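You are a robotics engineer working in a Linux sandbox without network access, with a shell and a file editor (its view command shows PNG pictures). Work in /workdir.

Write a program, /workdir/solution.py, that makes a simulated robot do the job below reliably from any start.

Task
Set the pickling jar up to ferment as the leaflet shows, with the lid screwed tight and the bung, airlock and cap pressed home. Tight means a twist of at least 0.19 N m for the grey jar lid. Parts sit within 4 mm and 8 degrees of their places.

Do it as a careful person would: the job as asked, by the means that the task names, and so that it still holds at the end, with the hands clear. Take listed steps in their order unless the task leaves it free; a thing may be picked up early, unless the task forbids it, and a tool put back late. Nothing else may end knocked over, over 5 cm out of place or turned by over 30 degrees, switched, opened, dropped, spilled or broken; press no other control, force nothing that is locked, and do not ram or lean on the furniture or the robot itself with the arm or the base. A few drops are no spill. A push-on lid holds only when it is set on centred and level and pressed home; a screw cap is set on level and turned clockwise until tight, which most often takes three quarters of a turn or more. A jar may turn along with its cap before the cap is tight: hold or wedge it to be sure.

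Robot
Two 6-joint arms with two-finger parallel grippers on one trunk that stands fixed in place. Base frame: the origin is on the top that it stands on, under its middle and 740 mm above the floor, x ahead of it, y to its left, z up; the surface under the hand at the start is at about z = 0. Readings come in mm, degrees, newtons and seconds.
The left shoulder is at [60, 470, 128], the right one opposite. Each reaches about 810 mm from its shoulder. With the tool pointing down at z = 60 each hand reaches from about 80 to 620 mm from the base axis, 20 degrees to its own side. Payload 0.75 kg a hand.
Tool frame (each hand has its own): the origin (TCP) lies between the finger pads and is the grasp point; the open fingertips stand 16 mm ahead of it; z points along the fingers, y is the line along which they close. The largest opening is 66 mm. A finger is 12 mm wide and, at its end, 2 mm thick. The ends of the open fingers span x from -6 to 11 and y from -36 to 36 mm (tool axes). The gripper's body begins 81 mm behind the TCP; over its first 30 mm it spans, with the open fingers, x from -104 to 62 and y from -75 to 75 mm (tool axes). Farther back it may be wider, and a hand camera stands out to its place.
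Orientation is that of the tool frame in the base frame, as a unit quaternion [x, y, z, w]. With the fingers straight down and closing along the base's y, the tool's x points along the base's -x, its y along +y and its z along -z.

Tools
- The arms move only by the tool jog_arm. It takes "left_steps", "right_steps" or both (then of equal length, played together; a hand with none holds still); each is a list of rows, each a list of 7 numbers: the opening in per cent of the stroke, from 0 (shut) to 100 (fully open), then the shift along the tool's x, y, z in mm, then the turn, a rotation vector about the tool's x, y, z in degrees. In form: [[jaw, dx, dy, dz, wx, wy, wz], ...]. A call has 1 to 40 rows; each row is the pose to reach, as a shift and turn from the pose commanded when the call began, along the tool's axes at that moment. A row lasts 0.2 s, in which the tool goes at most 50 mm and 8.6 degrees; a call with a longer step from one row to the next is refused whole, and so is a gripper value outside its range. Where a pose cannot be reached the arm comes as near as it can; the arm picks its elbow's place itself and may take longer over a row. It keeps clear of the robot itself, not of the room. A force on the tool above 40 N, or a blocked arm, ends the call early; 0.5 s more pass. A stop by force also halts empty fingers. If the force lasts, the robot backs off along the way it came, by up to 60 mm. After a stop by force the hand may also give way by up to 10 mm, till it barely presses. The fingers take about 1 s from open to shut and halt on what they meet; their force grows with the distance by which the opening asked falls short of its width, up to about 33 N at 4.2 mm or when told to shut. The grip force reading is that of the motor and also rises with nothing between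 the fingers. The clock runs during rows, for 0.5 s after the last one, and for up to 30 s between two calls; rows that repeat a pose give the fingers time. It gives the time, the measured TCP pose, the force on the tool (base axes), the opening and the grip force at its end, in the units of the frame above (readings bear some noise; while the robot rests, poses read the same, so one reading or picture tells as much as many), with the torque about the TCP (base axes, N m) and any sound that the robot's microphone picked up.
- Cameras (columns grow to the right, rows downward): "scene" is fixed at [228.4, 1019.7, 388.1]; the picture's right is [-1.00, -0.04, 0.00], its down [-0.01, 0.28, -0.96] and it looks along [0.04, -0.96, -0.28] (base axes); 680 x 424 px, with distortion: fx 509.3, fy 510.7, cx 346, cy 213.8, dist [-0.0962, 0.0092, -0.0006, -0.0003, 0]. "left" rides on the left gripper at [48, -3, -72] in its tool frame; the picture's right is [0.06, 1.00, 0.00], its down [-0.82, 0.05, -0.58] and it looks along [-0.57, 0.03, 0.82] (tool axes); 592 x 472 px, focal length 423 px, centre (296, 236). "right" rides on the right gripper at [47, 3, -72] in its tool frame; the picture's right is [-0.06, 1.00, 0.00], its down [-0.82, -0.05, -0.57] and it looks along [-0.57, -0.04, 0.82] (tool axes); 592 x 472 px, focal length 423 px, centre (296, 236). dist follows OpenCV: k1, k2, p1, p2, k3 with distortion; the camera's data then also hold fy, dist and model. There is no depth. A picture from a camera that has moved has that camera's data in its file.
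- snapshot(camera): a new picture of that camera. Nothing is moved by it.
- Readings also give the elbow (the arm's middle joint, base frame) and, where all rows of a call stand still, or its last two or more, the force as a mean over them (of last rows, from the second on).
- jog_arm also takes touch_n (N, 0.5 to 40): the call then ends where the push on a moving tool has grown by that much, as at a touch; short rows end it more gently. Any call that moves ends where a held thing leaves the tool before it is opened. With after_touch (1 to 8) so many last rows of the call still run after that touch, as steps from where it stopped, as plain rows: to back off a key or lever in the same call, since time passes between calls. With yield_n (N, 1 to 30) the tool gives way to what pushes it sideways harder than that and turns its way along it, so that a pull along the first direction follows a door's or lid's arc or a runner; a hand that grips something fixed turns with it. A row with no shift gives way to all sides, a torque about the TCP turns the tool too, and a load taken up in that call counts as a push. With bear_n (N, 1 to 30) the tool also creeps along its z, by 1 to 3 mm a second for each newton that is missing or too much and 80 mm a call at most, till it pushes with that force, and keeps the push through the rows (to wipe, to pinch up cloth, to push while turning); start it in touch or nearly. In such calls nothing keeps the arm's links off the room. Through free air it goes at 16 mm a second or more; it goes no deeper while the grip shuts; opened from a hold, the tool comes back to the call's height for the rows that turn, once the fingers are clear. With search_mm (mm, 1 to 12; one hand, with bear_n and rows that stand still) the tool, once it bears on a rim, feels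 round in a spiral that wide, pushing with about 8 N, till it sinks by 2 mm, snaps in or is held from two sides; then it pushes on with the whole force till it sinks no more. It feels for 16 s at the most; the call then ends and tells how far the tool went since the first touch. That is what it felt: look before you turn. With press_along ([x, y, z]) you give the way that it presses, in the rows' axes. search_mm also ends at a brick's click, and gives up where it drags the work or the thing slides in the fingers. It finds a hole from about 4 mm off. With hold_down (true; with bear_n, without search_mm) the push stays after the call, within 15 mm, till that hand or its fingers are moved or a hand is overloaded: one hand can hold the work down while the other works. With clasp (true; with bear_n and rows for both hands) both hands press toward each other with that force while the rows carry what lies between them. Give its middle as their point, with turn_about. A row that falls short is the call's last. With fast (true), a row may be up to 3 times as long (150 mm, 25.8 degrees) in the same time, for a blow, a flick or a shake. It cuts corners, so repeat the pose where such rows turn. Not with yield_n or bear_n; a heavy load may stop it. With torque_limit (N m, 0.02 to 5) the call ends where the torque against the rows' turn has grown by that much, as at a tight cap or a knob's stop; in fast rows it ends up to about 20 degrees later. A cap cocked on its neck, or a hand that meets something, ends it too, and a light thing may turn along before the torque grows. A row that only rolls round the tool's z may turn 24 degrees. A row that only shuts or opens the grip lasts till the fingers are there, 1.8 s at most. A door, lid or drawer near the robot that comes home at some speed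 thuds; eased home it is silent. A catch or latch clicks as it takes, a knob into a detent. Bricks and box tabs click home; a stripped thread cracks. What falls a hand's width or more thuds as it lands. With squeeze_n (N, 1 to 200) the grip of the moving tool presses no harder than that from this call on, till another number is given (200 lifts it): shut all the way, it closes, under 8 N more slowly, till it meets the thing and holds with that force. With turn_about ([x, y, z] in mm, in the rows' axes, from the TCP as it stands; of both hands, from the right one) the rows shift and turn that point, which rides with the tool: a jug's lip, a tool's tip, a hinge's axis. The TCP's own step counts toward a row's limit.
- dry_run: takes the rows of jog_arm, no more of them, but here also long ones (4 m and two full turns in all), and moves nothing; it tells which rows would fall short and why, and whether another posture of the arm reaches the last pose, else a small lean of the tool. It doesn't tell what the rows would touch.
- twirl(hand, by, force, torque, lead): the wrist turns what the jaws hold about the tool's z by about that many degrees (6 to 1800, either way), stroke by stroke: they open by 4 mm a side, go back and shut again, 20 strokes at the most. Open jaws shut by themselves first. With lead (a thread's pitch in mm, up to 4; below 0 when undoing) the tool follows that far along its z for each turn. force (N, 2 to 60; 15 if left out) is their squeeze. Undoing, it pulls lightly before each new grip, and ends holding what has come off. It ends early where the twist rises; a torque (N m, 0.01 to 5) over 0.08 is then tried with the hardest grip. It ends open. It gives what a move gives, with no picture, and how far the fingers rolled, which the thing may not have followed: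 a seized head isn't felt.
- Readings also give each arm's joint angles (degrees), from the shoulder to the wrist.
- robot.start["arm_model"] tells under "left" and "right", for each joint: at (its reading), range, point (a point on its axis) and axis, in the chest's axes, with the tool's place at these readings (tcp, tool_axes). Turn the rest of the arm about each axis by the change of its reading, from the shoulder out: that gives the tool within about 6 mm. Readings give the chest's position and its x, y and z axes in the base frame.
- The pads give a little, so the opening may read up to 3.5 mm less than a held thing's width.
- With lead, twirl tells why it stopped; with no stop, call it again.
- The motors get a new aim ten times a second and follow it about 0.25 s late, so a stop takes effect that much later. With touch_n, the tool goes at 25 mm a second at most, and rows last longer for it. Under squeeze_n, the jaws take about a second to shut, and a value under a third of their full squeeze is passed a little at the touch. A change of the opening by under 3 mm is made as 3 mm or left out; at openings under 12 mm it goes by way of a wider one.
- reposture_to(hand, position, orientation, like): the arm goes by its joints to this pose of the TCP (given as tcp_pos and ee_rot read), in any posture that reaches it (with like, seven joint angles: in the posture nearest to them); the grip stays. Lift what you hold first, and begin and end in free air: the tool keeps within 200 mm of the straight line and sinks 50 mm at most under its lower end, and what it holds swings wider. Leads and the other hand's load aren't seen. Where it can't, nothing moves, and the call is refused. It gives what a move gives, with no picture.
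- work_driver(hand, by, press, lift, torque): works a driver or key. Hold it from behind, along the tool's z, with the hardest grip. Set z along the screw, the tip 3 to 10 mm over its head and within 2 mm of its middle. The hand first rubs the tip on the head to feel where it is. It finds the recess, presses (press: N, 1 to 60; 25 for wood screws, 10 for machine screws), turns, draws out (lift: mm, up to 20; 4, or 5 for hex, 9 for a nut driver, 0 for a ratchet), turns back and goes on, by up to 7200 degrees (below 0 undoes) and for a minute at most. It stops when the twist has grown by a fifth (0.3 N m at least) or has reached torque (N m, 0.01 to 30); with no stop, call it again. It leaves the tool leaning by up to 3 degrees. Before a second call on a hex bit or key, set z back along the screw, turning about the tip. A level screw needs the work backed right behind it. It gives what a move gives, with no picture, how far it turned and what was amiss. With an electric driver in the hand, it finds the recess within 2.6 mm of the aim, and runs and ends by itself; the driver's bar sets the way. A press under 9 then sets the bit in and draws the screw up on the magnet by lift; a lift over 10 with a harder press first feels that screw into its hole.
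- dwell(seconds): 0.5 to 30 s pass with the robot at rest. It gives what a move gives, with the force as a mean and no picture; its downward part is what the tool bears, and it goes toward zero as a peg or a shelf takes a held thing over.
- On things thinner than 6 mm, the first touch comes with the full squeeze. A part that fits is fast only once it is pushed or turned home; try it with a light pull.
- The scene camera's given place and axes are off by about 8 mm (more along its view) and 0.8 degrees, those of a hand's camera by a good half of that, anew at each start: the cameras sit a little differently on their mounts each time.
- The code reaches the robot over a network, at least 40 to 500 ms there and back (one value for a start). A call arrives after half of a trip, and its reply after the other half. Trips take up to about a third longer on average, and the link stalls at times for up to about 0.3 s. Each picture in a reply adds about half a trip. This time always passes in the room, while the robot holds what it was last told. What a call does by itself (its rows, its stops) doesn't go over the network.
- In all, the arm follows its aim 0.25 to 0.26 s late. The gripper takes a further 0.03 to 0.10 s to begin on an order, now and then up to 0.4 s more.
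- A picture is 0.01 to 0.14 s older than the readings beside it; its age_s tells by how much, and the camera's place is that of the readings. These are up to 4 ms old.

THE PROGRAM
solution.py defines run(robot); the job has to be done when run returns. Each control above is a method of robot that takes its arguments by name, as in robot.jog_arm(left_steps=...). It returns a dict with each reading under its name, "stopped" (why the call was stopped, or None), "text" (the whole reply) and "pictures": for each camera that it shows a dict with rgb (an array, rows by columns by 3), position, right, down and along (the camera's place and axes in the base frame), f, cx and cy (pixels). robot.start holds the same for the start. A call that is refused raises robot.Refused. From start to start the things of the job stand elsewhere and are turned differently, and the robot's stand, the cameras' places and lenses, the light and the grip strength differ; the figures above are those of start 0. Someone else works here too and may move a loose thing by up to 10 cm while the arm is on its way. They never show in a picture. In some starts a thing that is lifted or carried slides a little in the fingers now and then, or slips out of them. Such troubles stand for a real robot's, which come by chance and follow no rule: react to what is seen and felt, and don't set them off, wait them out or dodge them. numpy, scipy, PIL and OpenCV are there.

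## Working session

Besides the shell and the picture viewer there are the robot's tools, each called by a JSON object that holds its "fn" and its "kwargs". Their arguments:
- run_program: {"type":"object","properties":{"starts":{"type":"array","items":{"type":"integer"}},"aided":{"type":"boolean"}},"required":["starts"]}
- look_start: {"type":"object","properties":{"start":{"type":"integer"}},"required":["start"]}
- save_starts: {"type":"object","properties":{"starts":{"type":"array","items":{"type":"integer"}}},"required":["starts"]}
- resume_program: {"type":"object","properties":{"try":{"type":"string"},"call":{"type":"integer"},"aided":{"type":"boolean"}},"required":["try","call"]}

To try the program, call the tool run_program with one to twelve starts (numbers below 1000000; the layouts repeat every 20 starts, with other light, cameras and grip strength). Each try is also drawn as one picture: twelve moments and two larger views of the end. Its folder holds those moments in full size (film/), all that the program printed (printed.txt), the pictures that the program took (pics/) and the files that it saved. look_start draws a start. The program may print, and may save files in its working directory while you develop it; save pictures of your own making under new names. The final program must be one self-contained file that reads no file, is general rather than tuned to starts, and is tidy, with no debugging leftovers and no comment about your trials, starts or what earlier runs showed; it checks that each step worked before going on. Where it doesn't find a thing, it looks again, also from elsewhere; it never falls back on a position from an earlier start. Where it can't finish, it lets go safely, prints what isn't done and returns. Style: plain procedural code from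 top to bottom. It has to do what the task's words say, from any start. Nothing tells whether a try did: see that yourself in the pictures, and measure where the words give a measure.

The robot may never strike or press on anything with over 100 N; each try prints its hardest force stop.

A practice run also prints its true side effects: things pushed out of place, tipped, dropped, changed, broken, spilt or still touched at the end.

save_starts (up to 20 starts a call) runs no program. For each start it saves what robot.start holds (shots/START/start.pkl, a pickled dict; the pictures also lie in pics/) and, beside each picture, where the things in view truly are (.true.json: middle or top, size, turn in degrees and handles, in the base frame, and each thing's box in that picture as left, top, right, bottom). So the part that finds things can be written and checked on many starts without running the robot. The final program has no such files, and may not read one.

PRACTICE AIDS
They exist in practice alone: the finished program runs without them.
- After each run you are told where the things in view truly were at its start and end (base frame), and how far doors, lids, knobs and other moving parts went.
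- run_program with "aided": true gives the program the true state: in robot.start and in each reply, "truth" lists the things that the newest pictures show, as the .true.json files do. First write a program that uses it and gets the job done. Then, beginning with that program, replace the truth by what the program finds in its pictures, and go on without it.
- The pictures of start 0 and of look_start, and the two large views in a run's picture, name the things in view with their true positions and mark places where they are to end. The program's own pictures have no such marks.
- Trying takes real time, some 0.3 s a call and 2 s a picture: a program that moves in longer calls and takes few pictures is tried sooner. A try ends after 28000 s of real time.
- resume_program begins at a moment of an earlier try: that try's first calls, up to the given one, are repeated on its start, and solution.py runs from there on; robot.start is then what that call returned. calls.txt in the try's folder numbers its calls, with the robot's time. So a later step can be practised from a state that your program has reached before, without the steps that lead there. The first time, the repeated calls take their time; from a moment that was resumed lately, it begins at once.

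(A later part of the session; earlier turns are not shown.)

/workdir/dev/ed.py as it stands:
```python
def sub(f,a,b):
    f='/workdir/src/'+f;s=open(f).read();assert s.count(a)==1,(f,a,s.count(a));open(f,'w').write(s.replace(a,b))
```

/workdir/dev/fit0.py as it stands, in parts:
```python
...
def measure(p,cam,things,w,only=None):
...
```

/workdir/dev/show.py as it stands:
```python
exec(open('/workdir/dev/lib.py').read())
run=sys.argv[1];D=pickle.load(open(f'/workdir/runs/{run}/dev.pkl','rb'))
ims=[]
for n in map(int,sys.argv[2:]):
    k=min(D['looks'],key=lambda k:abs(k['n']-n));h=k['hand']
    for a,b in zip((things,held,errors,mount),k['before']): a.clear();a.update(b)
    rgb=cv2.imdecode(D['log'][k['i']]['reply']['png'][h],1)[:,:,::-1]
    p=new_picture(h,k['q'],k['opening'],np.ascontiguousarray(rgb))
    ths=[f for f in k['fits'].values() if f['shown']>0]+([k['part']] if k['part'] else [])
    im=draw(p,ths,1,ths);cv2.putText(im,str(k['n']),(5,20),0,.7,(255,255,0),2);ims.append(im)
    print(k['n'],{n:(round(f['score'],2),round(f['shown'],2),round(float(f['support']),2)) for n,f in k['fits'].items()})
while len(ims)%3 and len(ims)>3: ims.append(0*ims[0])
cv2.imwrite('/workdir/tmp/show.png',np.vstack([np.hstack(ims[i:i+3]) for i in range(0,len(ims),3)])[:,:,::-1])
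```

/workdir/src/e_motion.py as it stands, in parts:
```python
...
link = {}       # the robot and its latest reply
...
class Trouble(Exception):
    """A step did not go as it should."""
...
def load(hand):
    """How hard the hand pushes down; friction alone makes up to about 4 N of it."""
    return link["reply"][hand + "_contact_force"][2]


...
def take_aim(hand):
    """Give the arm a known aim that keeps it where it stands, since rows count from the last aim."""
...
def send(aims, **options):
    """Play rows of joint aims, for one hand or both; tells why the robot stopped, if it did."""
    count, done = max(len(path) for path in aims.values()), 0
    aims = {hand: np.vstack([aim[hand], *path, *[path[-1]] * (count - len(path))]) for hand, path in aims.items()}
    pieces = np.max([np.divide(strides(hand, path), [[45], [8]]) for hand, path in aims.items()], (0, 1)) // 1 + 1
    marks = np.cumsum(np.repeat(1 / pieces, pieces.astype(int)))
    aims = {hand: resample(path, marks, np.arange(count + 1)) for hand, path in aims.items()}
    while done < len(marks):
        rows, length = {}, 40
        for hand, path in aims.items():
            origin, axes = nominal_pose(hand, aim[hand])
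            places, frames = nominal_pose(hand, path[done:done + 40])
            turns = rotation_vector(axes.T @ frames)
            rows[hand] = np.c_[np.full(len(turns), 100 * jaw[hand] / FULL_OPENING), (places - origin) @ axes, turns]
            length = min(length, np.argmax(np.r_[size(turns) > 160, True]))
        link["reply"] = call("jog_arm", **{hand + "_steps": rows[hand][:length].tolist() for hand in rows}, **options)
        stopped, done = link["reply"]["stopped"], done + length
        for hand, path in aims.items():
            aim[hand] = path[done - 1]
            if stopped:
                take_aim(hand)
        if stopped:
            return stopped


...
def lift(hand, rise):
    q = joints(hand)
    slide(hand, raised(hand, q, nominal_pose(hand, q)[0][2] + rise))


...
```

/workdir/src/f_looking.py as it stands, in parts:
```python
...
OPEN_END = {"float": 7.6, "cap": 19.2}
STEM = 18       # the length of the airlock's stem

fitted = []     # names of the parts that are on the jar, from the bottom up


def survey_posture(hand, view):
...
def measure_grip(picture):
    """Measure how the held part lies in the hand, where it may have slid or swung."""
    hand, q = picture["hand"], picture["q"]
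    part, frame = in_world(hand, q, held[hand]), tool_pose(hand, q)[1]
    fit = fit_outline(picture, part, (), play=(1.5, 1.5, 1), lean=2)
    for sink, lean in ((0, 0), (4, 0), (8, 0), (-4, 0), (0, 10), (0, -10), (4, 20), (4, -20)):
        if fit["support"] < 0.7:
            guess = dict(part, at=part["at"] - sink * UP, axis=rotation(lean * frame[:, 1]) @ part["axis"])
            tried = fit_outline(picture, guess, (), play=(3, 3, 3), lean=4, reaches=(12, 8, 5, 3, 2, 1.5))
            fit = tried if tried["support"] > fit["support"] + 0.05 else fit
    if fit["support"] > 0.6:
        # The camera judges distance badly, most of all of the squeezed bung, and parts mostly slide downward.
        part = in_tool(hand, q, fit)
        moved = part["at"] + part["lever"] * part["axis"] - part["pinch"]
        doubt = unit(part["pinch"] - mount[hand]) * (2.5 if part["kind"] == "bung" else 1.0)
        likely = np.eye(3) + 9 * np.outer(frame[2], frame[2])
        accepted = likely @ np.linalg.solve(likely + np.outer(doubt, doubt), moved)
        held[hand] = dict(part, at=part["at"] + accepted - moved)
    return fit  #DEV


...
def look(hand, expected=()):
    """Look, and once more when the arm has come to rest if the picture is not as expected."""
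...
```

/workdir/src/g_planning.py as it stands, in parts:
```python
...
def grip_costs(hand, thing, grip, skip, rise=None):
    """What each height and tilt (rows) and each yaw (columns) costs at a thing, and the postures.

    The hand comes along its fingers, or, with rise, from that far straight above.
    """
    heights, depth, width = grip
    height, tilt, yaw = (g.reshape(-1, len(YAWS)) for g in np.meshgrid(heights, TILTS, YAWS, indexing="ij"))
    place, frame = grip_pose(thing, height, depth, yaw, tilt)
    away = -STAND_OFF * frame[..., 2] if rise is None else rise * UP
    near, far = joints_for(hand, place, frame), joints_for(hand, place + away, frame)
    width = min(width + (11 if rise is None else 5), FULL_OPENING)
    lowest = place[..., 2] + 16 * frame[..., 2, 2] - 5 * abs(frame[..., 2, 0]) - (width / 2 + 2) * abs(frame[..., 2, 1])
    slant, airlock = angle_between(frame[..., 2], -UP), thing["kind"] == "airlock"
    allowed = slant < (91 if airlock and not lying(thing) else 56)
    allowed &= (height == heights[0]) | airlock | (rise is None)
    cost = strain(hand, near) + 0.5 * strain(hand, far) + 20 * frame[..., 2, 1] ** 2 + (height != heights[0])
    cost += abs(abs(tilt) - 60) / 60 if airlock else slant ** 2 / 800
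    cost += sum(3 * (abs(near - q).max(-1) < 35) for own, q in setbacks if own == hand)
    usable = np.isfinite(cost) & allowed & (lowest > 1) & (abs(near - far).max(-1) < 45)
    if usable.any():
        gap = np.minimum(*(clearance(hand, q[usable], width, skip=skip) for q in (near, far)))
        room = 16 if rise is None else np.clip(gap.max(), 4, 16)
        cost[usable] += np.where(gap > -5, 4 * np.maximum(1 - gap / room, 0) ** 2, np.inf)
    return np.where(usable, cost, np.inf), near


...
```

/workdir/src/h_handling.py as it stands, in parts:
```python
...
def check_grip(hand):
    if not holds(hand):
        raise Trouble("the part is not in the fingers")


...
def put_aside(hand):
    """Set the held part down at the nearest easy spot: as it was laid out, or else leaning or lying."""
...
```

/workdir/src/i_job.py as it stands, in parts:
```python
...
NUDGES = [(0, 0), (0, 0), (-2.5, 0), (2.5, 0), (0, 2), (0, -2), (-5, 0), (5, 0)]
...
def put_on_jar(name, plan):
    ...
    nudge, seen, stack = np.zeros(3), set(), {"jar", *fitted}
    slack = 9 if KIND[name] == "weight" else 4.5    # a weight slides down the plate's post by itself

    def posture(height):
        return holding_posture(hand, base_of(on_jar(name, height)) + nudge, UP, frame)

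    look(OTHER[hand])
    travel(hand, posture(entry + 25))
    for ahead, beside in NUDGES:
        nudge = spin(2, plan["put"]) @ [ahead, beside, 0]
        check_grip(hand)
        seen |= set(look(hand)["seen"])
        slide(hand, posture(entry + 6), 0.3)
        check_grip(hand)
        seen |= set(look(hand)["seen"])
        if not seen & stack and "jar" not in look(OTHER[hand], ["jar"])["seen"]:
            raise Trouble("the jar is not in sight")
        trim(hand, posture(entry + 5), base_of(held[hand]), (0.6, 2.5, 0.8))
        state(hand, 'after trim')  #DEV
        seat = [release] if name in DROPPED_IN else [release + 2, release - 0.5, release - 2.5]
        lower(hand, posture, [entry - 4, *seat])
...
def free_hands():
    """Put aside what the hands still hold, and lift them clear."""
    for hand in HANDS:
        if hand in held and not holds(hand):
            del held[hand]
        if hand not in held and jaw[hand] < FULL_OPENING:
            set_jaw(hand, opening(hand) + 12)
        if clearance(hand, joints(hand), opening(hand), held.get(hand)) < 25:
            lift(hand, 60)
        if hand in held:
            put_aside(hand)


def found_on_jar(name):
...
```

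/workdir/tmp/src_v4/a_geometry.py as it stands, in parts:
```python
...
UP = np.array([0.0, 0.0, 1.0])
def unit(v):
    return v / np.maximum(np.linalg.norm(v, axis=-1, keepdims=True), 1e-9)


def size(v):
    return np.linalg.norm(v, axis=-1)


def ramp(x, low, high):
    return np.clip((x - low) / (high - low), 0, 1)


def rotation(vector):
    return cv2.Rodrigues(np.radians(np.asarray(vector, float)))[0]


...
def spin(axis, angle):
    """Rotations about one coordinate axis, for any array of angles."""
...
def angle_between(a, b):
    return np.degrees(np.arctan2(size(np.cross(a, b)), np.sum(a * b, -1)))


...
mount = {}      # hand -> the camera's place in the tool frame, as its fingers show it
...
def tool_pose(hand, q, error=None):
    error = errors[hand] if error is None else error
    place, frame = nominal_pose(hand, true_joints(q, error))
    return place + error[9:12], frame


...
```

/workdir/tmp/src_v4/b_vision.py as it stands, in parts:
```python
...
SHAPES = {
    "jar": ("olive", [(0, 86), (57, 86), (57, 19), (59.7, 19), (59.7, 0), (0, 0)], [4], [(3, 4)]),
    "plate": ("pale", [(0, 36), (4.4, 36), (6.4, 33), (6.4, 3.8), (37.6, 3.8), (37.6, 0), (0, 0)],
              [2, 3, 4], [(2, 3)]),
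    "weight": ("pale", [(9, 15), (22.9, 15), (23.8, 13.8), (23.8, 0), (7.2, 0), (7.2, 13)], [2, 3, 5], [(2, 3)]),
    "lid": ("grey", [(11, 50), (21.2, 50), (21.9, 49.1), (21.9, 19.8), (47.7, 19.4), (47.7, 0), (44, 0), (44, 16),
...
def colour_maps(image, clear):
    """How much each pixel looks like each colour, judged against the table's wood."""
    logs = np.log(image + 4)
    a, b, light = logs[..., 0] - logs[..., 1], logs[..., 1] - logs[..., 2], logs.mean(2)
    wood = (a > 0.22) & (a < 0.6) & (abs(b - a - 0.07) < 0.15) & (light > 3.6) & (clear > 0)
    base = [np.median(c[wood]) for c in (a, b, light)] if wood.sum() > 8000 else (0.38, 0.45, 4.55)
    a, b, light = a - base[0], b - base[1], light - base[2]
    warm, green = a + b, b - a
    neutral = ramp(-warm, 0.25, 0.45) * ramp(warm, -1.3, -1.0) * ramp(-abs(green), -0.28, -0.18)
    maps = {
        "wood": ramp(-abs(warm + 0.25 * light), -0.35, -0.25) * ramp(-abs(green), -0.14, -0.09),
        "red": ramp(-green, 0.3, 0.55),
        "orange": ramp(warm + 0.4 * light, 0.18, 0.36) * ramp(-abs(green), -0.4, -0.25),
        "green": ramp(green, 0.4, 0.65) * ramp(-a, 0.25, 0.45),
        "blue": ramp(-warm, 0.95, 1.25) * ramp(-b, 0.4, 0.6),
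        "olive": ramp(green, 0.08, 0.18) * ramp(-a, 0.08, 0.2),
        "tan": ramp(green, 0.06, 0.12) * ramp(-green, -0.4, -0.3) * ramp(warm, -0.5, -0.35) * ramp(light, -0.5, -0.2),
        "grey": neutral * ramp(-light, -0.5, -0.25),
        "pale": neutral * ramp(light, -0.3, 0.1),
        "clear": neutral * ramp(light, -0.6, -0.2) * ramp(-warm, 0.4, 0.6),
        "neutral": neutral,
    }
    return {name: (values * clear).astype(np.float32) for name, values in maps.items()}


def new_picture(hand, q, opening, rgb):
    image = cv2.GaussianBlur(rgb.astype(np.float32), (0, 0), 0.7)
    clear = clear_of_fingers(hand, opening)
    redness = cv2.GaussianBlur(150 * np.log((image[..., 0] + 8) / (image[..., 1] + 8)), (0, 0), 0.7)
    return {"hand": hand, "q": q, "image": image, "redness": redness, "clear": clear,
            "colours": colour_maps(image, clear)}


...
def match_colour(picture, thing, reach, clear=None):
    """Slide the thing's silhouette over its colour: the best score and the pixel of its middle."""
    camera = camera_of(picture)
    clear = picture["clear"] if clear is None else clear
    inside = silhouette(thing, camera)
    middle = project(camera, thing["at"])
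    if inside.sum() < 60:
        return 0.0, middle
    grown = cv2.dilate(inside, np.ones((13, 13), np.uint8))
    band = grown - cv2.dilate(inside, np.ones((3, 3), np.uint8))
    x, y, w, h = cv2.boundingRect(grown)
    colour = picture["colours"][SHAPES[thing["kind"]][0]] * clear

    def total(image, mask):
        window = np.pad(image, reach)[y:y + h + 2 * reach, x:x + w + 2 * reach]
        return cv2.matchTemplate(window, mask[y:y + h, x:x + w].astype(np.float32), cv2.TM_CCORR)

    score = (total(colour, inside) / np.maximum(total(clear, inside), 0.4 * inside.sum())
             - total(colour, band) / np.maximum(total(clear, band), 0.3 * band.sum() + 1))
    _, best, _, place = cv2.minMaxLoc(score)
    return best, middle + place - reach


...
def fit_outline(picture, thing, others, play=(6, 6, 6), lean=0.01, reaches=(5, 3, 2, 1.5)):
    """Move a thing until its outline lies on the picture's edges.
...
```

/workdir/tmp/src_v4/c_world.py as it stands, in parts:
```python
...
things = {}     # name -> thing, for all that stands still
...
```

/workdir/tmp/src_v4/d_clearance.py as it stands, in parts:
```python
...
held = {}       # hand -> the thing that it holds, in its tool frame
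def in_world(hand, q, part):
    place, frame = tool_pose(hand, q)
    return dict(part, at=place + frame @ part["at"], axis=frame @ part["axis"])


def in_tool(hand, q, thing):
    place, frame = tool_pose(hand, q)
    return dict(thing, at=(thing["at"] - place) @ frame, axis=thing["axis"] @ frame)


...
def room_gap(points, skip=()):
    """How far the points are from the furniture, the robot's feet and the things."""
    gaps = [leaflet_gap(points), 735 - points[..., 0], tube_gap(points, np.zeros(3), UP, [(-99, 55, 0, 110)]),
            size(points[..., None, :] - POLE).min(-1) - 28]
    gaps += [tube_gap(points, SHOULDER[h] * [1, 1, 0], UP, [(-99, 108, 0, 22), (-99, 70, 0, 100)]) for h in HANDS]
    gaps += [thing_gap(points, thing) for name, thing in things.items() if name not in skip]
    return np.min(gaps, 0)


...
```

View /workdir/tmp/show.png

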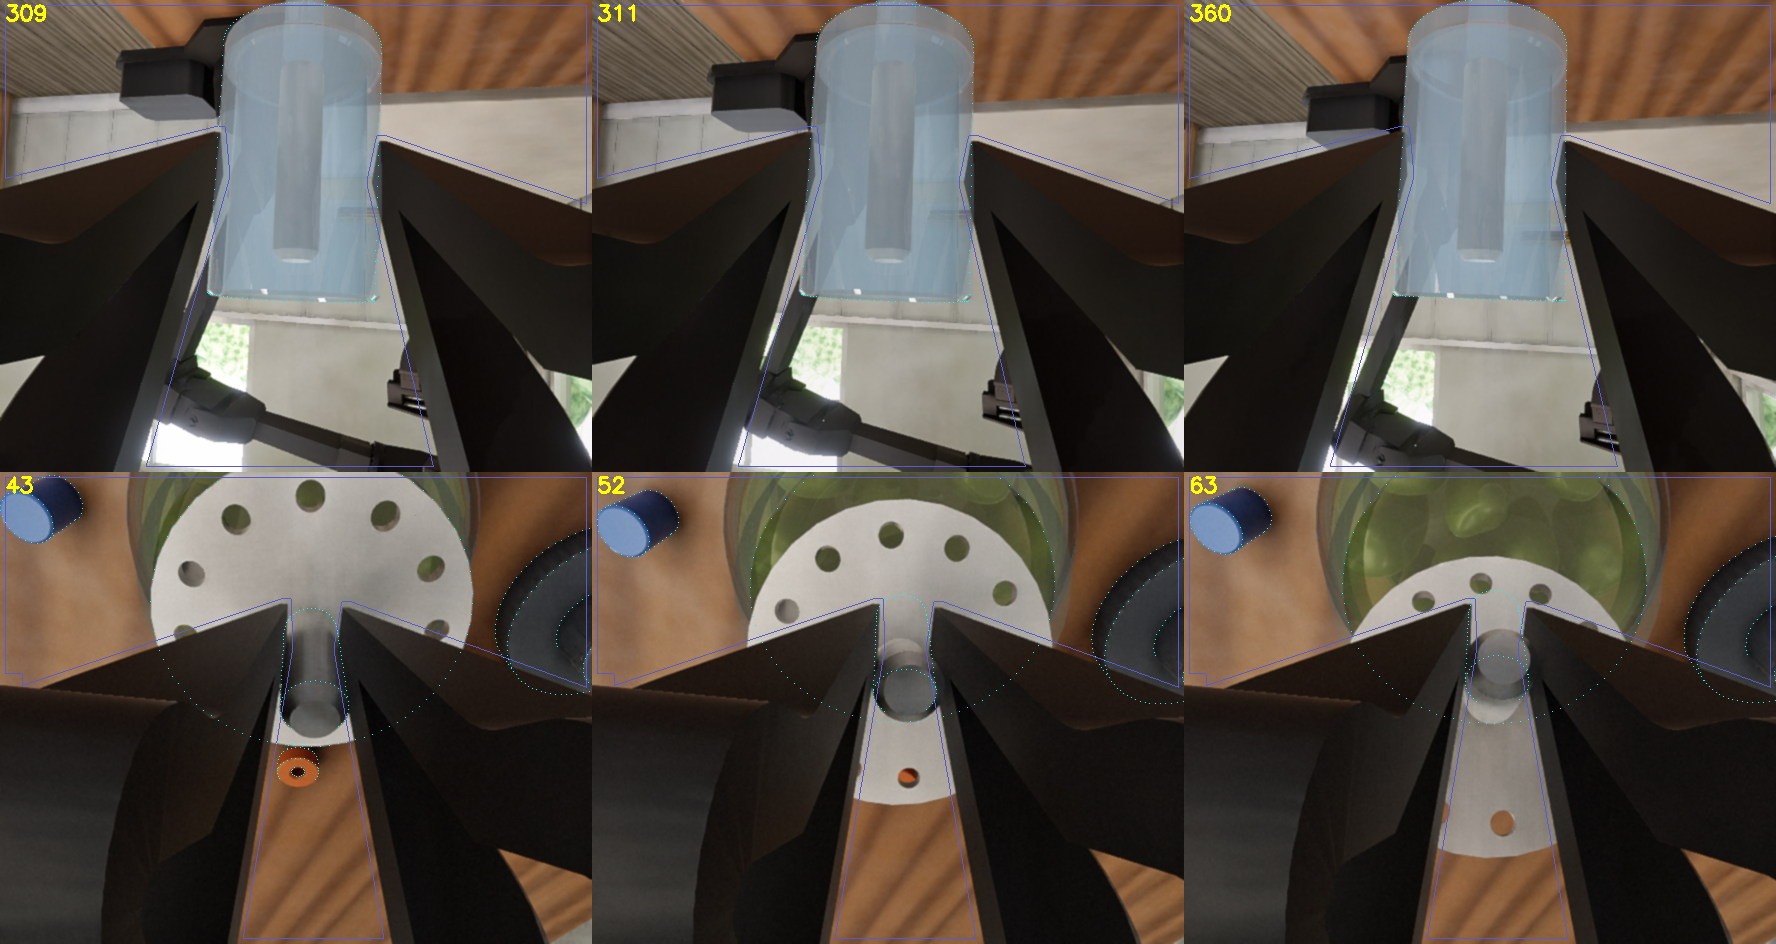

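```bash
cd /workdir; python3 - <<'E'
import pickle,collections,numpy as np
out=pickle.load(open('tmp/glare.pkl','rb'))
by=collections.defaultdict(list)
for o in out:
    if not o[3]: by[o[2].split()[-1],o[0]].append(o)
for kind in 'plate weight lid collar bung airlock float cap jar'.split():
    rows=[(np.median([o[5] for o in v if o[6]>.7] or [0]),k[1],len(v),np.mean([o[6]>.7 for o in v]),min([(o[5],o[1]) for o in v if o[6]>.7] or [(0,0)])) for k,v in by.items() if k[0]==kind]
    rows.sort()
    print(kind,[(r[1][4:],round(r[0],2),r[2],round(r[3],1),round(r[4][0],2),r[4][1]) for r in rows[:5]])
E
```

```text
plate [('start54', np.float64(0.79), 2, np.float64(1.0), 0.68, 32), ('start40', np.float64(0.81), 2, np.float64(1.0), 0.81, 32), ('start220', np.float64(0.84), 2, np.float64(1.0), 0.82, 31), ('start92', np.float64(0.87), 2, np.float64(1.0), 0.83, 202), ('start224', np.float64(0.87), 2, np.float64(1.0), 0.86, 31)]
weight [('start70', np.float64(0.55), 6, np.float64(1.0), 0.46, 104), ('start92', np.float64(0.56), 9, np.float64(0.6), 0.32, 25), ('start75', np.float64(0.61), 5, np.float64(1.0), 0.57, 74), ('start75', np.float64(0.64), 5, np.float64(1.0), 0.6, 83), ('start79', np.float64(0.66), 14, np.float64(1.0), 0.53, 56)]
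lid [('start89', np.float64(0.65), 3, np.float64(1.0), 0.56, 130), ('start209', np.float64(0.68), 6, np.float64(1.0), 0.61, 112), ('start67', np.float64(0.76), 5, np.float64(1.0), 0.63, 27), ('start214', np.float64(0.78), 2, np.float64(1.0), 0.77, 105), ('start70', np.float64(0.81), 2, np.float64(1.0), 0.81, 135)]
collar [('start61', np.float64(0.78), 11, np.float64(1.0), 0.66, 168), ('start74', np.float64(0.84), 9, np.float64(1.0), 0.75, 130), ('start79', np.float64(0.85), 5, np.float64(1.0), 0.83, 140), ('start66', np.float64(0.86), 6, np.float64(0.8), 0.81, 485), ('start79', np.float64(0.86), 5, np.float64(1.0), 0.83, 122)]
bung [('start89', np.float64(0.76), 8, np.float64(0.9), 0.64, 70), ('start70', np.float64(0.78), 29, np.float64(0.2), 0.44, 237), ('start67', np.float64(0.79), 8, np.float64(1.0), 0.74, 71), ('start71', np.float64(0.8), 15, np.float64(0.7), 0.46, 96), ('start68', np.float64(0.81), 11, np.float64(0.9), 0.78, 85)]
airlock [('start92', np.float64(0.74), 5, np.float64(1.0), 0.44, 88), ('start218', np.float64(0.77), 8, np.float64(1.0), 0.71, 294), ('start209', np.float64(0.81), 20, np.float64(1.0), 0.61, 73), ('start66', np.float64(0.85), 3, np.float64(1.0), 0.84, 411), ('start67', np.float64(0.87), 8, np.float64(1.0), 0.7, 241)]
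float [('start54', np.float64(0.59), 7, np.float64(1.0), 0.3, 297), ('start62', np.float64(0.63), 21, np.float64(0.8), 0.31, 372), ('start62', np.float64(0.63), 31, np.float64(0.8), 0.47, 95), ('start222', np.float64(0.65), 63, np.float64(0.8), 0.32, 324), ('start42', np.float64(0.75), 16, np.float64(0.8), 0.39, 258)]
cap [('start75', np.float64(0.95), 21, np.float64(1.0), 0.93, 231), ('start75', np.float64(0.95), 17, np.float64(1.0), 0.94, 40), ('start74', np.float64(0.96), 20, np.float64(1.0), 0.65, 25), ('start63', np.float64(0.96), 13, np.float64(1.0), 0.94, 419), ('start40', np.float64(0.96), 16, np.float64(0.9), 0.72, 66)]
jar [('start65', np.float64(0.66), 35, np.float64(0.1), 0.66, 108), ('start63', np.float64(0.67), 75, np.float64(0.5), 0.59, 375), ('start63', np.float64(0.67), 35, np.float64(0.1), 0.66, 94), ('start46', np.float64(0.68), 38, np.float64(0.6), 0.47, 143), ('start222', np.float64(0.68), 60, np.float64(0.4), 0.52, 310)]
```

```bash
cd /workdir; grep -n "found bung\|poses\|TROUBLE" runs/021_start209/notes.txt | cut -c1-220 | head -14; python3 dev/show.py 021_start209 $(grep "found bung" runs/021_start209/notes.txt | head -1 | sed 's/\[\([0-9]*\) .*/\1/') $(grep "poses" runs/021_start209/notes.txt | head -1 | sed 's/\[\([0-9]*\) .*/\1/')
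```

```text
4:[27 68] TROUBLE the jar has been moved
165:[259 447] TROUBLE the bung is not seen in its place
206:[341 629] found bung [ 89.7 243.9  13.1] [0.5 0.7 0.5]
209:[346 640]    poses [([0.0, 0.0, 1.0], 0.0, 0.0), ([0.9, 0.0, 0.5], 0.0, 0.0), ([0.9, 0.2, 0.5], 0.0, 0.0), ([0.8, 0.4, 0.5], 0.0, 0.0), ([-0.9, 0.0, 0.5], 0.0, 0.0), ([1.0, 0.0, 0.0], 0.0, 0.0), ([1.0, 0.3, 0.0], 0.0
210:[346 640] TROUBLE the bung is not where it was
219:[362 678] found bung [ 340.3 -201.6   14.8] [0.9 0.4 0. ]
222:[367 689]    poses [([0.0, 0.0, 1.0], 0.0, 0.0), ([-0.2, 0.9, 0.5], 0.0, 0.0), ([0.2, 0.9, 0.5], 0.0, 0.0), ([-0.4, 0.8, 0.5], 0.0, 0.0), ([0.2, -0.9, 0.5], 0.0, 0.0), ([0.9, -0.5, 0.0], 0.0, 0.0), ([1.0, -0.3, 0.0],
223:[367 689] TROUBLE the bung is not where it was
250:[428 833] found bung [148.9 268.7  13. ] [0.7 0.5 0.5]
253:[433 843]    poses [([0.0, 0.0, 1.0], 0.0, 0.0), ([0.4, 0.8, 0.5], 0.0, 0.0), ([0.6, 0.6, 0.5], 0.0, 0.0), ([0.2, 0.9, 0.5], 0.0, 0.0), ([-0.4, -0.8, 0.5], 0.0, 0.0), ([-1.0, 0.3, 0.0], 0.0, 0.0), ([-0.9, 0.5, 0.0], 
254:[433 843] TROUBLE the bung is not where it was
263:[449 880] found bung [ 326.8 -203.8   14.8] [0.9 0.4 0. ]
266:[454 891]    poses [([0.0, 0.0, 1.0], 0.0, 0.0), ([0.8, 0.4, 0.5], 0.0, 0.0), ([0.0, 0.9, 0.5], 0.0, 0.0), ([0.9, 0.2, 0.5], 0.0, 0.0), ([-0.8, -0.4, 0.5], 0.0, 0.0), ([1.0, 0.3, 0.0], 0.0, 0.0), ([0.9, 0.5, 0.0], 0.
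267:[454 891] TROUBLE the bung is not where it was
341 {'jar': (0.83, np.float64(1.0), 1.0)}
346 {'bung': (0.0, 0.0, 0.0)}
```

View /workdir/tmp/show.png

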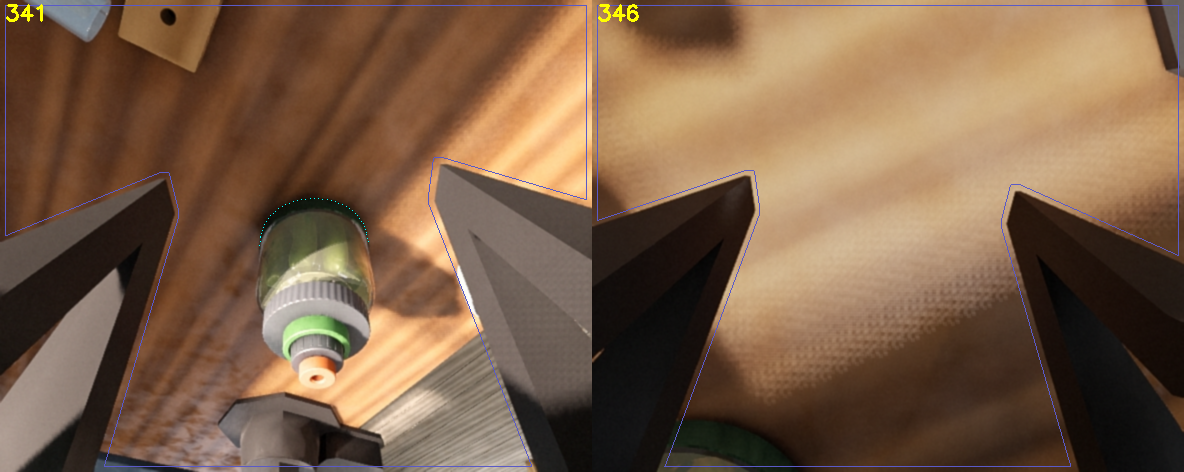

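```bash
cd /workdir; cp -r src tmp/src_v5; cat > tmp/e1.py <<'E'
exec(open('/workdir/dev/ed.py').read())
sub('e_motion.py','''        stopped, done = link["reply"]["stopped"], done + length
''','''        short = any("out of reach" in key for key in link["reply"])
        stopped, done = link["reply"]["stopped"] or short and "the pose is out of reach", done + length
''')
sub('d_clearance.py','[(-99, 108, 0, 22), (-99, 70, 0, 100)]','[(-99, 108, 0, 22), (-99, 100, 0, 150)]')
sub('b_vision.py','''        "neutral": neutral,
''','''        "neutral": neutral,
        "glare": ramp(image.max(2), 238, 248),
''')
sub('b_vision.py','''    colour = picture["colours"][SHAPES[thing["kind"]][0]] * clear
''','''    colour = picture["colours"][SHAPES[thing["kind"]][0]] * clear
    possible = np.maximum(colour, 0.5 * picture["colours"]["glare"] * clear)    # glare washes any colour out
''')
sub('b_vision.py','score = (total(colour, inside) /','score = (total(possible, inside) /')
sub('i_job.py','''            lift(hand, 60)
        if hand in held:
            put_aside(hand)
''','''            lift(hand, 60)
        take_aim(hand)
        if hand in held:
            put_aside(hand)
''')
E
python3 tmp/e1.py; cat dev/ed.py; cat > dev/t_grip.py <<'E'
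exec(open('/workdir/dev/lib.py').read())
import collections
cache='/workdir/tmp/grips.pkl'
if not os.path.exists(cache):
    seqs=[]
    for f in sorted(glob.glob('/workdir/runs/01[5-9]*/dev.pkl')+glob.glob('/workdir/runs/021*/dev.pkl')):
        D=pickle.load(open(f,'rb'));run=f.split('/')[-2];last=None
        for k in D.get('looks',[]):
            h=k['hand'];hd=k['before'][1]
            if h not in hd or 'pinch' not in hd[h]: continue
            r=D['log'][k['i']]['reply'];T={t['name'].split()[-1]:t for t in sorted(r.get('truth') or [],key=lambda t:t['centre'][2])}
            key=(h,hd[h]['name'],tuple(hd[h]['pinch']))
            if key!=last: seqs.append([]);last=key
            seqs[-1].append(dict(run=run,n=k['n'],hand=h,q=k['q'],opening=k['opening'],before=k['before'],png=r['png'][h],true=T.get(hd[h]['kind']),jar=[t for e in D['log'][:k['i']+1] for t in (e['reply'].get('truth') or []) if t['name'].endswith('jar')][-1]))
    pickle.dump(seqs,open(cache,'wb'))
seqs=pickle.load(open(cache,'rb'))
def evaluate(measure,kinds=None,show=3):
    R=collections.defaultdict(list)
    for seq in seqs:
        h=seq[0]['hand'];part=seq[0]['before'][1][h]
        if kinds and part['kind'] not in kinds: continue
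        for j,k in enumerate(seq[:6]):
            for a,b in zip((things,held,errors,mount),k['before']): a.clear();a.update(b)
            held[h]=part
            p=new_picture(h,k['q'],k['opening'],np.ascontiguousarray(cv2.imdecode(k['png'],1)[:,:,::-1]));p['seen']={}
            fit=measure(p);part=held[h]
            if k['true'] and j and k['true']['centre'][2]>120 and 'jar' in things:
                w=in_world(h,k['q'],part)
                d=(w['at']-things['jar']['at'])[:2]-(np.array(k['true']['centre'])-k['jar']['centre'])[:2]
                R[part['kind']].append((abs(angle_between(w['axis'],UP)-k['true']['tilt']),size(d),fit['support'],k['run'][1:],k['n'],k['true']['tilt']))
    for kind,v in R.items():
        a=np.array([x[:3] for x in v])
        print(kind,len(v),'tilt err',np.percentile(a[:,0],[50,90,100]).round(1),'pos',np.percentile(a[:,1],[50,90,100]).round(1),'support',np.percentile(a[:,2],[0,5,50]).round(2))
        print('    ',[(round(float(x[0]),1),round(float(x[2]),2),*x[3:]) for x in sorted(v)[::-1][:show]])
if __name__=='__main__' and len(sys.argv)==1:
    evaluate(measure_grip,show=6)
E
time python3 dev/t_grip.py
```

```text
def sub(f,a,b):
    f='/workdir/src/'+f;s=open(f).read();assert s.count(a)==1,(f,a,s.count(a));open(f,'w').write(s.replace(a,b))
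plate 58 tilt err [ 0.4  1.6 48.8] pos [ 1.6 20.4 92.9] support [0.4  0.58 0.92]
     [(48.8, 0.55, '21_start222', 65, 49), (47.0, 0.58, '21_start222', 63, 48), (24.8, 0.4, '21_start222', 54, 25), (23.1, 0.51, '21_start222', 52, 24), (2.7, 0.7, '15_start74', 158, 3), (2.4, 0.73, '15_start74', 156, 20)]
weight 88 tilt err [0.6 1.6 2.7] pos [1.7 2.3 2.7] support [0.73 0.8  0.92]
     [(2.7, 0.75, '15_start66', 94, 3), (2.5, 0.81, '15_start67', 63, 3), (2.4, 0.78, '15_start63', 73, 3), (2.3, 0.84, '17_start63', 88, 3), (2.1, 0.79, '19_start64', 66, 3), (1.8, 0.82, '21_start214', 62, 3)]
lid 37 tilt err [0.4 0.9 2.9] pos [1.1 1.9 2.3] support [0.74 0.77 0.87]
     [(2.9, 0.74, '21_start218', 104, 3), (1.7, 0.81, '21_start209', 123, 2), (1.2, 0.74, '17_start106', 171, 2), (0.9, 0.9, '15_start70', 137, 1), (0.9, 0.86, '15_start65', 121, 1), (0.9, 0.84, '21_start214', 113, 1)]
collar 45 tilt err [0.6 1.  2.6] pos [1.4 3.2 4.8] support [0.7  0.71 0.76]
     [(2.6, 0.76, '17_start70', 221, 3), (2.4, 0.77, '19_start79', 210, 3), (1.6, 0.78, '19_start75', 228, 1), (1.5, 0.74, '21_start209', 215, 2), (1.0, 0.73, '19_start63', 188, 0), (1.0, 0.78, '17_start66', 416, 1)]
bung 49 tilt err [0.5 3.7 6.2] pos [1.9 3.2 3.5] support [0.7  0.78 0.86]
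     [(6.2, 0.83, '19_start63', 210, 7), (6.1, 0.81, '15_start67', 211, 0), (4.6, 0.85, '17_start66', 684, 5), (3.8, 0.77, '21_start214', 211, 5), (3.8, 0.81, '17_start66', 682, 7), (3.7, 0.7, '21_start218', 209, 1)]
airlock 34 tilt err [  0.6   3.2 178.6] pos [1.5 2.6 3.7] support [0.82 0.85 0.92]
     [(178.6, 0.94, '17_start79', 255, 179), (4.4, 0.87, '21_start220', 311, 5), (3.6, 0.9, '21_start220', 316, 4), (3.5, 0.9, '21_start220', 318, 4), (2.6, 0.92, '21_start220', 327, 3), (1.8, 0.92, '21_start220', 329, 2)]
float 26 tilt err [0.6 1.6 2. ] pos [1.4 2.4 3.9] support [0.92 0.93 0.98]
     [(2.0, 0.97, '19_start64', 344, 3), (1.7, 1.0, '21_start86', 459, 2), (1.6, 1.0, '19_start66', 477, 2), (1.6, 1.0, '19_start106', 511, 2), (1.5, 0.93, '19_start72', 327, 2), (1.3, 0.99, '21_start219', 307, 2)]
cap 26 tilt err [0.6 0.9 1. ] pos [1.5 2.6 3.8] support [0.87 0.91 0.97]
     [(1.0, 0.96, '19_start64', 366, 1), (0.9, 0.96, '21_start86', 486, 1), (0.9, 0.98, '17_start68', 355, 1), (0.8, 0.97, '21_start214', 349, 1), (0.8, 0.91, '19_start76', 340, 1), (0.7, 0.92, '15_start65', 328, 1)]
real	0m39.307s
user	0m37.389s
sys	0m1.851s
```

```bash
cd /workdir; cat > tmp/tg2.py <<'E'
sys_argv=1
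import sys; sys.argv.append('x')
exec(open('/workdir/dev/t_grip.py').read())
def make(guesses,good,margin,reaches=(12, 8, 5, 3, 2, 1.5)):
  def m(picture):
    hand, q = picture["hand"], picture["q"]
    part, frame = in_world(hand, q, held[hand]), tool_pose(hand, q)[1]
    fit = fit_outline(picture, part, (), play=(1.5, 1.5, 1), lean=2)
    for sink, lean in guesses:
        if fit["support"] < good:
            axis=rotation(lean * frame[:, 1]) @ part["axis"]
            guess = dict(part, at=part["at"] - sink * UP+part['lever']*(part['axis']-axis), axis=axis)
            tried = fit_outline(picture, guess, (), play=(3, 3, 3), lean=4, reaches=reaches)
            fit = tried if tried["support"] > fit["support"] + margin else fit
    if fit["support"] > 0.6:
        part = in_tool(hand, q, fit)
        moved = part["at"] + part["lever"] * part["axis"] - part["pinch"]
        doubt = unit(part["pinch"] - mount[hand]) * (2.5 if part["kind"] == "bung" else 1.0)
        likely = np.eye(3) + 9 * np.outer(frame[2], frame[2])
        accepted = likely @ np.linalg.solve(likely + np.outer(doubt, doubt), moved)
        held[hand] = dict(part, at=part["at"] + accepted - moved)
    return fit
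  return m
G=[(s,l) for l in (0,10,-10,20,-20,35,-35) for s in (0,4,8,-4)]
print('product');evaluate(make(G,.7,.05),['plate','bung'],6)
G2=[(s,l) for s in (0,4) for l in (0,6,-6)]+G
print('eager');evaluate(make(G2[:6],.95,.03),['airlock','bung'],8)
E
time python3 tmp/tg2.py
```

```text
product
plate 58 tilt err [0.3 0.8 1.2] pos [ 1.5 19.7 92.9] support [0.82 0.85 0.93]
     [(1.2, 0.93, '17_start66', 62, 2), (0.9, 0.87, '21_start224', 42, 1), (0.9, 0.97, '21_start209', 53, 1), (0.8, 0.93, '17_start68', 39, 1), (0.8, 0.82, '15_start60', 41, 1), (0.8, 0.91, '21_start86', 58, 1)]
bung 49 tilt err [0.8 5.3 6.6] pos [2.2 3.3 4.3] support [0.7  0.73 0.84]
     [(6.6, 0.83, '19_start62', 241, 1), (6.4, 0.81, '15_start67', 211, 0), (6.2, 0.83, '19_start63', 210, 7), (5.6, 0.75, '21_start220', 248, 1), (5.5, 0.82, '15_start61', 277, 0), (5.3, 0.78, '15_start74', 320, 0)]
eager
bung 49 tilt err [0.5 3.7 6.2] pos [1.9 3.1 4.3] support [0.7  0.77 0.88]
     [(6.2, 0.83, '19_start63', 210, 7), (5.2, 0.77, '15_start74', 320, 0), (4.6, 0.85, '17_start66', 684, 5), (3.8, 0.77, '21_start214', 211, 5), (3.7, 0.8, '17_start66', 682, 7), (3.7, 0.7, '21_start218', 209, 1), (3.5, 0.77, '17_start66', 515, 0), (2.7, 0.8, '19_start66', 370, 3)]
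airlock 34 tilt err [  0.6   2.3 178.6] pos [1.6 2.6 3.7] support [0.82 0.85 0.93]
     [(178.6, 0.94, '17_start79', 255, 179), (4.2, 0.9, '21_start220', 311, 5), (3.4, 0.9, '21_start220', 318, 4), (2.6, 0.92, '21_start220', 327, 3), (1.8, 0.92, '21_start220', 329, 2), (1.6, 0.87, '21_start217', 263, 2), (1.5, 0.95, '21_start220', 316, 4), (1.2, 0.94, '21_start219', 275, 1)]
real	0m45.839s
user	0m44.991s
sys	0m0.631s
```

```bash
cd /workdir; cat > tmp/e2.py <<'E'
exec(open('/workdir/dev/ed.py').read())
sub('f_looking.py','''    for sink, lean in ((0, 0), (4, 0), (8, 0), (-4, 0), (0, 10), (0, -10), (4, 20), (4, -20)):
''','''    for sink, lean in SLIPS:
''')
sub('f_looking.py','''STEM = 18       # the length of the airlock's stem
''','''STEM = 18       # the length of the airlock's stem

# How a part may have slipped in the fingers: how far down, and by what angle.
SLIPS = [(0, 0), (4, 0), (8, 0), (-4, 0), (0, 10), (0, -10), (4, 20), (4, -20), (0, 25), (0, -25), (0, 40), (0, -40)]
''')
sub('f_looking.py','''    if fit["support"] > 0.6:
        # The camera''','''    held[hand]["support"] = fit["support"]
    if fit["support"] > 0.6:
        # The camera''')
sub('i_job.py','''    for ahead, beside in NUDGES:
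        nudge = spin(2, plan["put"]) @ [ahead, beside, 0]
        check_grip(hand)
        seen |= set(look(hand)["seen"])
''','''    for attempt, (ahead, beside) in enumerate(NUDGES):
        nudge = spin(2, plan["put"]) @ [ahead, beside, 0]
        check_grip(hand)
        seen |= set(look(hand)["seen"])
        if angle_between(frame @ held[hand]["axis"], UP) > 22 or attempt and held[hand]["support"] < 0.6:
            raise Trouble(f"the {name} has swung in the fingers")
''')
sub('g_planning.py','''    cost += sum(3 * (abs''','''    if thing["kind"] == "plate" and rise is not None:
        # The arm gives least along its reach; a rub in that direction must not swing the plate.
        cost += 0.8 * np.cos(np.radians(near[..., 5])) ** 2
    cost += sum(3 * (abs''')
E
python3 tmp/e2.py; python3 dev/t_grip.py; cat dev/t_plan.py
```

```text
plate 58 tilt err [0.4 0.9 2.7] pos [ 1.6 20.1 92.9] support [0.7  0.73 0.92]
     [(2.7, 0.7, '15_start74', 158, 3), (2.6, 0.7, '21_start222', 63, 48), (2.4, 0.73, '15_start74', 156, 20), (2.3, 0.71, '21_start222', 65, 49), (1.2, 0.93, '17_start66', 62, 2), (0.9, 0.87, '21_start224', 42, 1)]
weight 88 tilt err [0.6 1.6 2.7] pos [1.7 2.3 2.7] support [0.73 0.8  0.92]
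     [(2.7, 0.75, '15_start66', 94, 3), (2.5, 0.81, '15_start67', 63, 3), (2.4, 0.78, '15_start63', 73, 3), (2.3, 0.84, '17_start63', 88, 3), (2.1, 0.79, '19_start64', 66, 3), (1.8, 0.82, '21_start214', 62, 3)]
lid 37 tilt err [0.4 0.9 2.9] pos [1.1 1.9 2.3] support [0.74 0.77 0.87]
     [(2.9, 0.74, '21_start218', 104, 3), (1.7, 0.81, '21_start209', 123, 2), (1.2, 0.74, '17_start106', 171, 2), (0.9, 0.9, '15_start70', 137, 1), (0.9, 0.86, '15_start65', 121, 1), (0.9, 0.84, '21_start214', 113, 1)]
collar 45 tilt err [0.6 1.  2.6] pos [1.4 3.2 4.8] support [0.7  0.71 0.76]
     [(2.6, 0.76, '17_start70', 221, 3), (2.4, 0.77, '19_start79', 210, 3), (1.6, 0.78, '19_start75', 228, 1), (1.5, 0.74, '21_start209', 215, 2), (1.0, 0.73, '19_start63', 188, 0), (1.0, 0.78, '17_start66', 416, 1)]
bung 49 tilt err [0.5 3.7 6.2] pos [1.9 3.2 3.5] support [0.7  0.78 0.85]
     [(6.2, 0.83, '19_start63', 210, 7), (6.1, 0.81, '15_start67', 211, 0), (4.6, 0.85, '17_start66', 684, 5), (3.8, 0.77, '21_start214', 211, 5), (3.8, 0.81, '17_start66', 682, 7), (3.7, 0.7, '21_start218', 209, 1)]
airlock 34 tilt err [  0.6   3.2 178.6] pos [1.5 2.6 3.7] support [0.82 0.85 0.92]
     [(178.6, 0.94, '17_start79', 255, 179), (4.4, 0.87, '21_start220', 311, 5), (3.6, 0.9, '21_start220', 316, 4), (3.5, 0.9, '21_start220', 318, 4), (2.6, 0.92, '21_start220', 327, 3), (1.8, 0.92, '21_start220', 329, 2)]
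float 26 tilt err [0.6 1.6 2. ] pos [1.4 2.4 3.9] support [0.92 0.93 0.98]
     [(2.0, 0.97, '19_start64', 344, 3), (1.7, 1.0, '21_start86', 459, 2), (1.6, 1.0, '19_start66', 477, 2), (1.6, 1.0, '19_start106', 511, 2), (1.5, 0.93, '19_start72', 327, 2), (1.3, 0.99, '21_start219', 307, 2)]
cap 26 tilt err [0.6 0.9 1. ] pos [1.5 2.6 3.8] support [0.87 0.91 0.97]
     [(1.0, 0.96, '19_start64', 366, 1), (0.9, 0.96, '21_start86', 486, 1), (0.9, 0.98, '17_start68', 355, 1), (0.8, 0.97, '21_start214', 349, 1), (0.8, 0.91, '19_start76', 340, 1), (0.7, 0.92, '15_start65', 328, 1)]
exec(open('/workdir/dev/lib.py').read())
def note(*a): pass
def fake_reply(Q):
    r={}
    for h,q in Q.items():
        m=-SIDE[h];r[h+'_joint angles']=np.insert(q*[m,1,1,m,1,m],2,0);r[h+'_tcp_pos']=nominal_pose(h,q)[0];r[h+'_opening']=66
    return r
for st in map(int,sys.argv[1:]):
    reset();fitted.clear();held.clear()
    for a,b in zip((things,leaflet,errors,mount),pickle.load(open(f'/workdir/tmp/world{st}.pkl','rb'))): a.update(b)
    Q={h:rest_posture(h) for h in HANDS};link['reply']=fake_reply(Q);out=[f"rest{max(strain(h,Q[h]) for h in HANDS):.1f}"];t0=time.time()
    for h in HANDS: jaw[h]=66
    for name,(_,entry,release,end) in STEPS.items():
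        for _ in range(3):
            try: plan=plan_move(name,on_jar(name,release),entry-release+25)
            except Trouble: out.append(name+' FAIL');break
            out.append(f"{name[:3]}:{plan['hand'][0]}{plan['tilt']:.0f}{'v' if plan['height']==33 else ''}({plan['cost']:.1f})"+('>' if plan['spot'] else ''))
            if plan['spot'] is None: break
            things[name]=plan['spot']
        things[name]=on_jar(name,release);fitted.append(name)
        try:
            if name=='lid': h,t,a,b=plan_strokes();out.append(f'[{h[0]}{t:.0f} {a-b:.0f}]')
            if name in PRESS: h,y,t=plan_touch(name,PRESS[name]);out.append(f'[{h[0]}{t:.0f}]')
        except Trouble: out.append('[FAIL]')
        things[name]=on_jar(name,end)
    print(st,' '.join(out),f'{time.time()-t0:.0f}s')
```

```bash
cd /workdir; ls tmp/world*.pkl | tr '\n' ' '; (python3 dev/t_plan.py 0 1 2 3 4 5 6 7 8 9 > tmp/p1.txt 2>&1 &  python3 dev/t_plan.py 10 11 12 13 14 15 16 17 18 19 > tmp/p2.txt 2>&1; wait); cat tmp/p1.txt tmp/p2.txt
```

```text
tmp/world20.pkl tmp/world21.pkl tmp/world22.pkl tmp/world23.pkl tmp/world24.pkl tmp/world25.pkl tmp/world26.pkl tmp/world27.pkl tmp/world28.pkl tmp/world29.pkl tmp/world30.pkl tmp/world31.pkl tmp/world32.pkl tmp/world33.pkl tmp/world34.pkl tmp/world35.pkl tmp/world36.pkl tmp/world37.pkl tmp/world38.pkl tmp/world39.pkl Traceback (most recent call last):
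  File "/workdir/dev/t_plan.py", line 10, in <module>
    for a,b in zip((things,leaflet,errors,mount),pickle.load(open(f'/workdir/tmp/world{st}.pkl','rb'))): a.update(b)
                                                             ~~~~^^^^^^^^^^^^^^^^^^^^^^^^^^^^^^^^^^^^
FileNotFoundError: [Errno 2] No such file or directory: '/workdir/tmp/world0.pkl'
Traceback (most recent call last):
  File "/workdir/dev/t_plan.py", line 10, in <module>
    for a,b in zip((things,leaflet,errors,mount),pickle.load(open(f'/workdir/tmp/world{st}.pkl','rb'))): a.update(b)
                                                             ~~~~^^^^^^^^^^^^^^^^^^^^^^^^^^^^^^^^^^^^
FileNotFoundError: [Errno 2] No such file or directory: '/workdir/tmp/world10.pkl'
```

```bash
cd /workdir; (python3 dev/t_plan.py $(seq 20 29) > tmp/p1.txt 2>&1 &  python3 dev/t_plan.py $(seq 30 39) > tmp/p2.txt 2>&1; wait); cat tmp/p1.txt tmp/p2.txt
```

```text
20 rest0.2 pla:l15(1.5) fir:l-10(1.5) sec:l10(0.4) lid:r30(5.3) [r0 336] col:l15(0.8) bun:r0(0.1) [r0] air:l-100(7.3)> air:l50(1.4) [r0] flo:l25(2.2) cap:r0(0.0) [r0] 8s
21 rest0.2 pla:l-10(0.7) fir:l0(0.1) sec:l0(0.2) lid:l25(2.9) [r0 336] col:l5(0.3) bun:r0(0.1) [r0] air:r-80(3.6) [r5] flo:r-5(0.2) cap:r20(2.5) [r5] 2s
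22 rest0.1 pla:l10(1.1) fir:l5(0.6) sec:l5(0.3) lid:r35(9.1) [l5 116] col:l10(0.5) bun:r10(0.8) [l10] air:l65(4.2) [l20] flo:r20(1.9) cap:l15(1.4) [l15] 3s
23 rest0.1 pla:l0(0.0) fir:l35(11.3)> fir:l0(0.0) sec:l0(0.0) lid:r0(0.0) [r0 336] col:l-5(0.2) bun:l-5(0.3) [r0] air:r60(2.0) [r5] flo:r10(0.5) cap:l20(2.5) [r5] 3s
24 rest0.1 pla:l10(0.7) fir:l0(0.1) sec:l0(0.1) lid:r25(2.7) [l0 336] col:l5(0.3) bun:r20(2.2) [l10] air:r-50(2.1) [l15] flo:r30(6.2) cap:r30(7.1) [l15] 5s
25 rest0.1 pla:l30(3.8) fir:l25(5.0) sec:l25(4.9) lid:r20(1.6) [r0 336] col:l30(3.9) bun:r0(0.3) [r0] air:r-75(5.0) [r0] flo:r0(0.1) cap:l35(6.3) [r0] 10s
26 rest0.2 pla:l0(10.4)> pla:r35(7.2) fir:l5(13.8)> fir:r35(10.4) sec:l25(15.2)> sec:r35(8.7) lid:r40(6.0) [r45 52] col:l5(10.1)> col:r40(6.8) bun:r35(5.5) [r40] air:l-105(6.9)> air:r-55(2.3) [r45] flo:r45(8.2) cap:r40(8.9) [r40] 21s
27 rest0.1 pla:l15(1.5) fir:l10(1.3) sec:l10(0.6) lid:r0(0.0) [r0 336] col:l15(1.1) bun:r10(1.0) [r0] air:l120v(13.1)> air:l-45(1.7) [r5] flo:r10(0.5) cap:r25(4.9) [r5] 7s
28 rest0.2 pla:l0(0.0) fir:l0(0.1) sec:l0(0.0) lid:l30(7.0) [l0 336] col:l15(1.7) bun:r15(5.1)> bun:l10(0.8) [l0] air:r60(2.0) [l0] flo:l0(0.1) cap:r10(4.4)> cap:l10(0.5) [l0] 6s
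29 rest0.2 pla:l5(0.4) fir:l0(0.1) sec:l15(4.5) lid:r20(1.9) [l0 336] col:l5(0.1) bun:r15(1.7) [l5] air:r70(8.2) [l10] flo:l50(16.4)> flo:l15(0.9) cap:r25(2.4) [l10] 9s
30 rest0.1 pla:r10(1.4) fir:l15(5.2)> fir:r5(1.4) sec:l20(6.5)> sec:r10(1.1) lid:r25(2.7) [r0 336] col:r0(0.0) bun:r0(0.1) [r0] air:r85(3.6) [r0] flo:r0(0.0) cap:r10(0.7) [r0] 5s
31 rest0.2 pla:l20(1.8) fir:l10(3.0) sec:l10(0.7) lid:r0(0.0) [r0 336] col:r25(5.1) bun:r0(0.4) [r0] air:l75(4.8) [r0] flo:r0(0.0) cap:r30(9.7) [r0] 9s
32 rest0.2 pla:l-10(0.9) fir:l-5(0.5) sec:l5(0.3) lid:r10(0.5) [r0 336] col:l10(0.4) bun:r20(2.8) [r10] air:l-50(6.2) [r15] flo:r20(2.7) cap:r20(2.9) [r15] 7s
33 rest0.3 pla:l0(0.0) fir:l0(0.1) sec:l0(0.0) lid:r10(0.5) [l0 336] col:l10(0.8) bun:r5(0.5) [l0] air:r50(1.3) [l5] flo:r15(1.5) cap:r15(0.8) [l5] 2s
34 rest0.2 pla:l0(0.0) fir:l0(0.1) sec:l0(0.0) lid:r35(4.5) [l0 336] col:l5(0.3) bun:l25(4.3) [l0] air:r-100v(10.2)> air:r50(1.3) [l0] flo:r10(4.2)> flo:l10(0.5) cap:r10(4.5)> cap:l10(0.7) [l5] 11s
35 rest0.2 pla:l5(0.3) fir:l0(0.1) sec:l0(0.0) lid:r15(4.7)> lid:l5(0.2) [l0 336] col:l5(0.1) bun:l10(3.1) [l5] air:r-60(3.9) [l10] flo:r30(9.1)> flo:l15(0.8) cap:r10(4.6)> cap:l15(0.7) [l10] 6s
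36 rest0.2 pla:l15(1.0) fir:l5(0.5) sec:l5(0.2) lid:r15(1.6) [l10 136] col:l15(1.0) bun:r15(1.4) [l10] air:r60(2.7) [l20] flo:r40(12.3) cap:r20(2.0) [l15] 4s
37 rest0.2 pla:l0(0.0) fir:l0(0.1) sec:l0(0.0) lid:l20(2.2) [l0 336] col:l25(4.9) bun:r15(5.2)> bun:l5(0.8) [l0] air:r60(2.7) [l5] flo:r25(6.7)> flo:l10(0.5) cap:r10(4.5)> cap:l10(0.7) [l5] 8s
38 rest0.1 pla:l20(2.1) fir:l15(2.9) sec:r-5(0.5) lid:r0(0.0) [r0 336] col:l20(1.5) bun:r0(0.1) [r0] air:r-75(3.8) [r0] flo:r20(1.4) cap:r0(0.1) [r0] 2s
39 rest0.1 pla:l0(0.0) fir:l0(0.2) sec:l0(0.0) lid:l15(1.3) [l0 336] col:l0(0.0) bun:r15(5.0)> bun:l0(0.2) [l0] air:r-70(5.0) [l5] float FAIL cap:r10(4.6)> cap:l10(0.8) [l5] 12s
```

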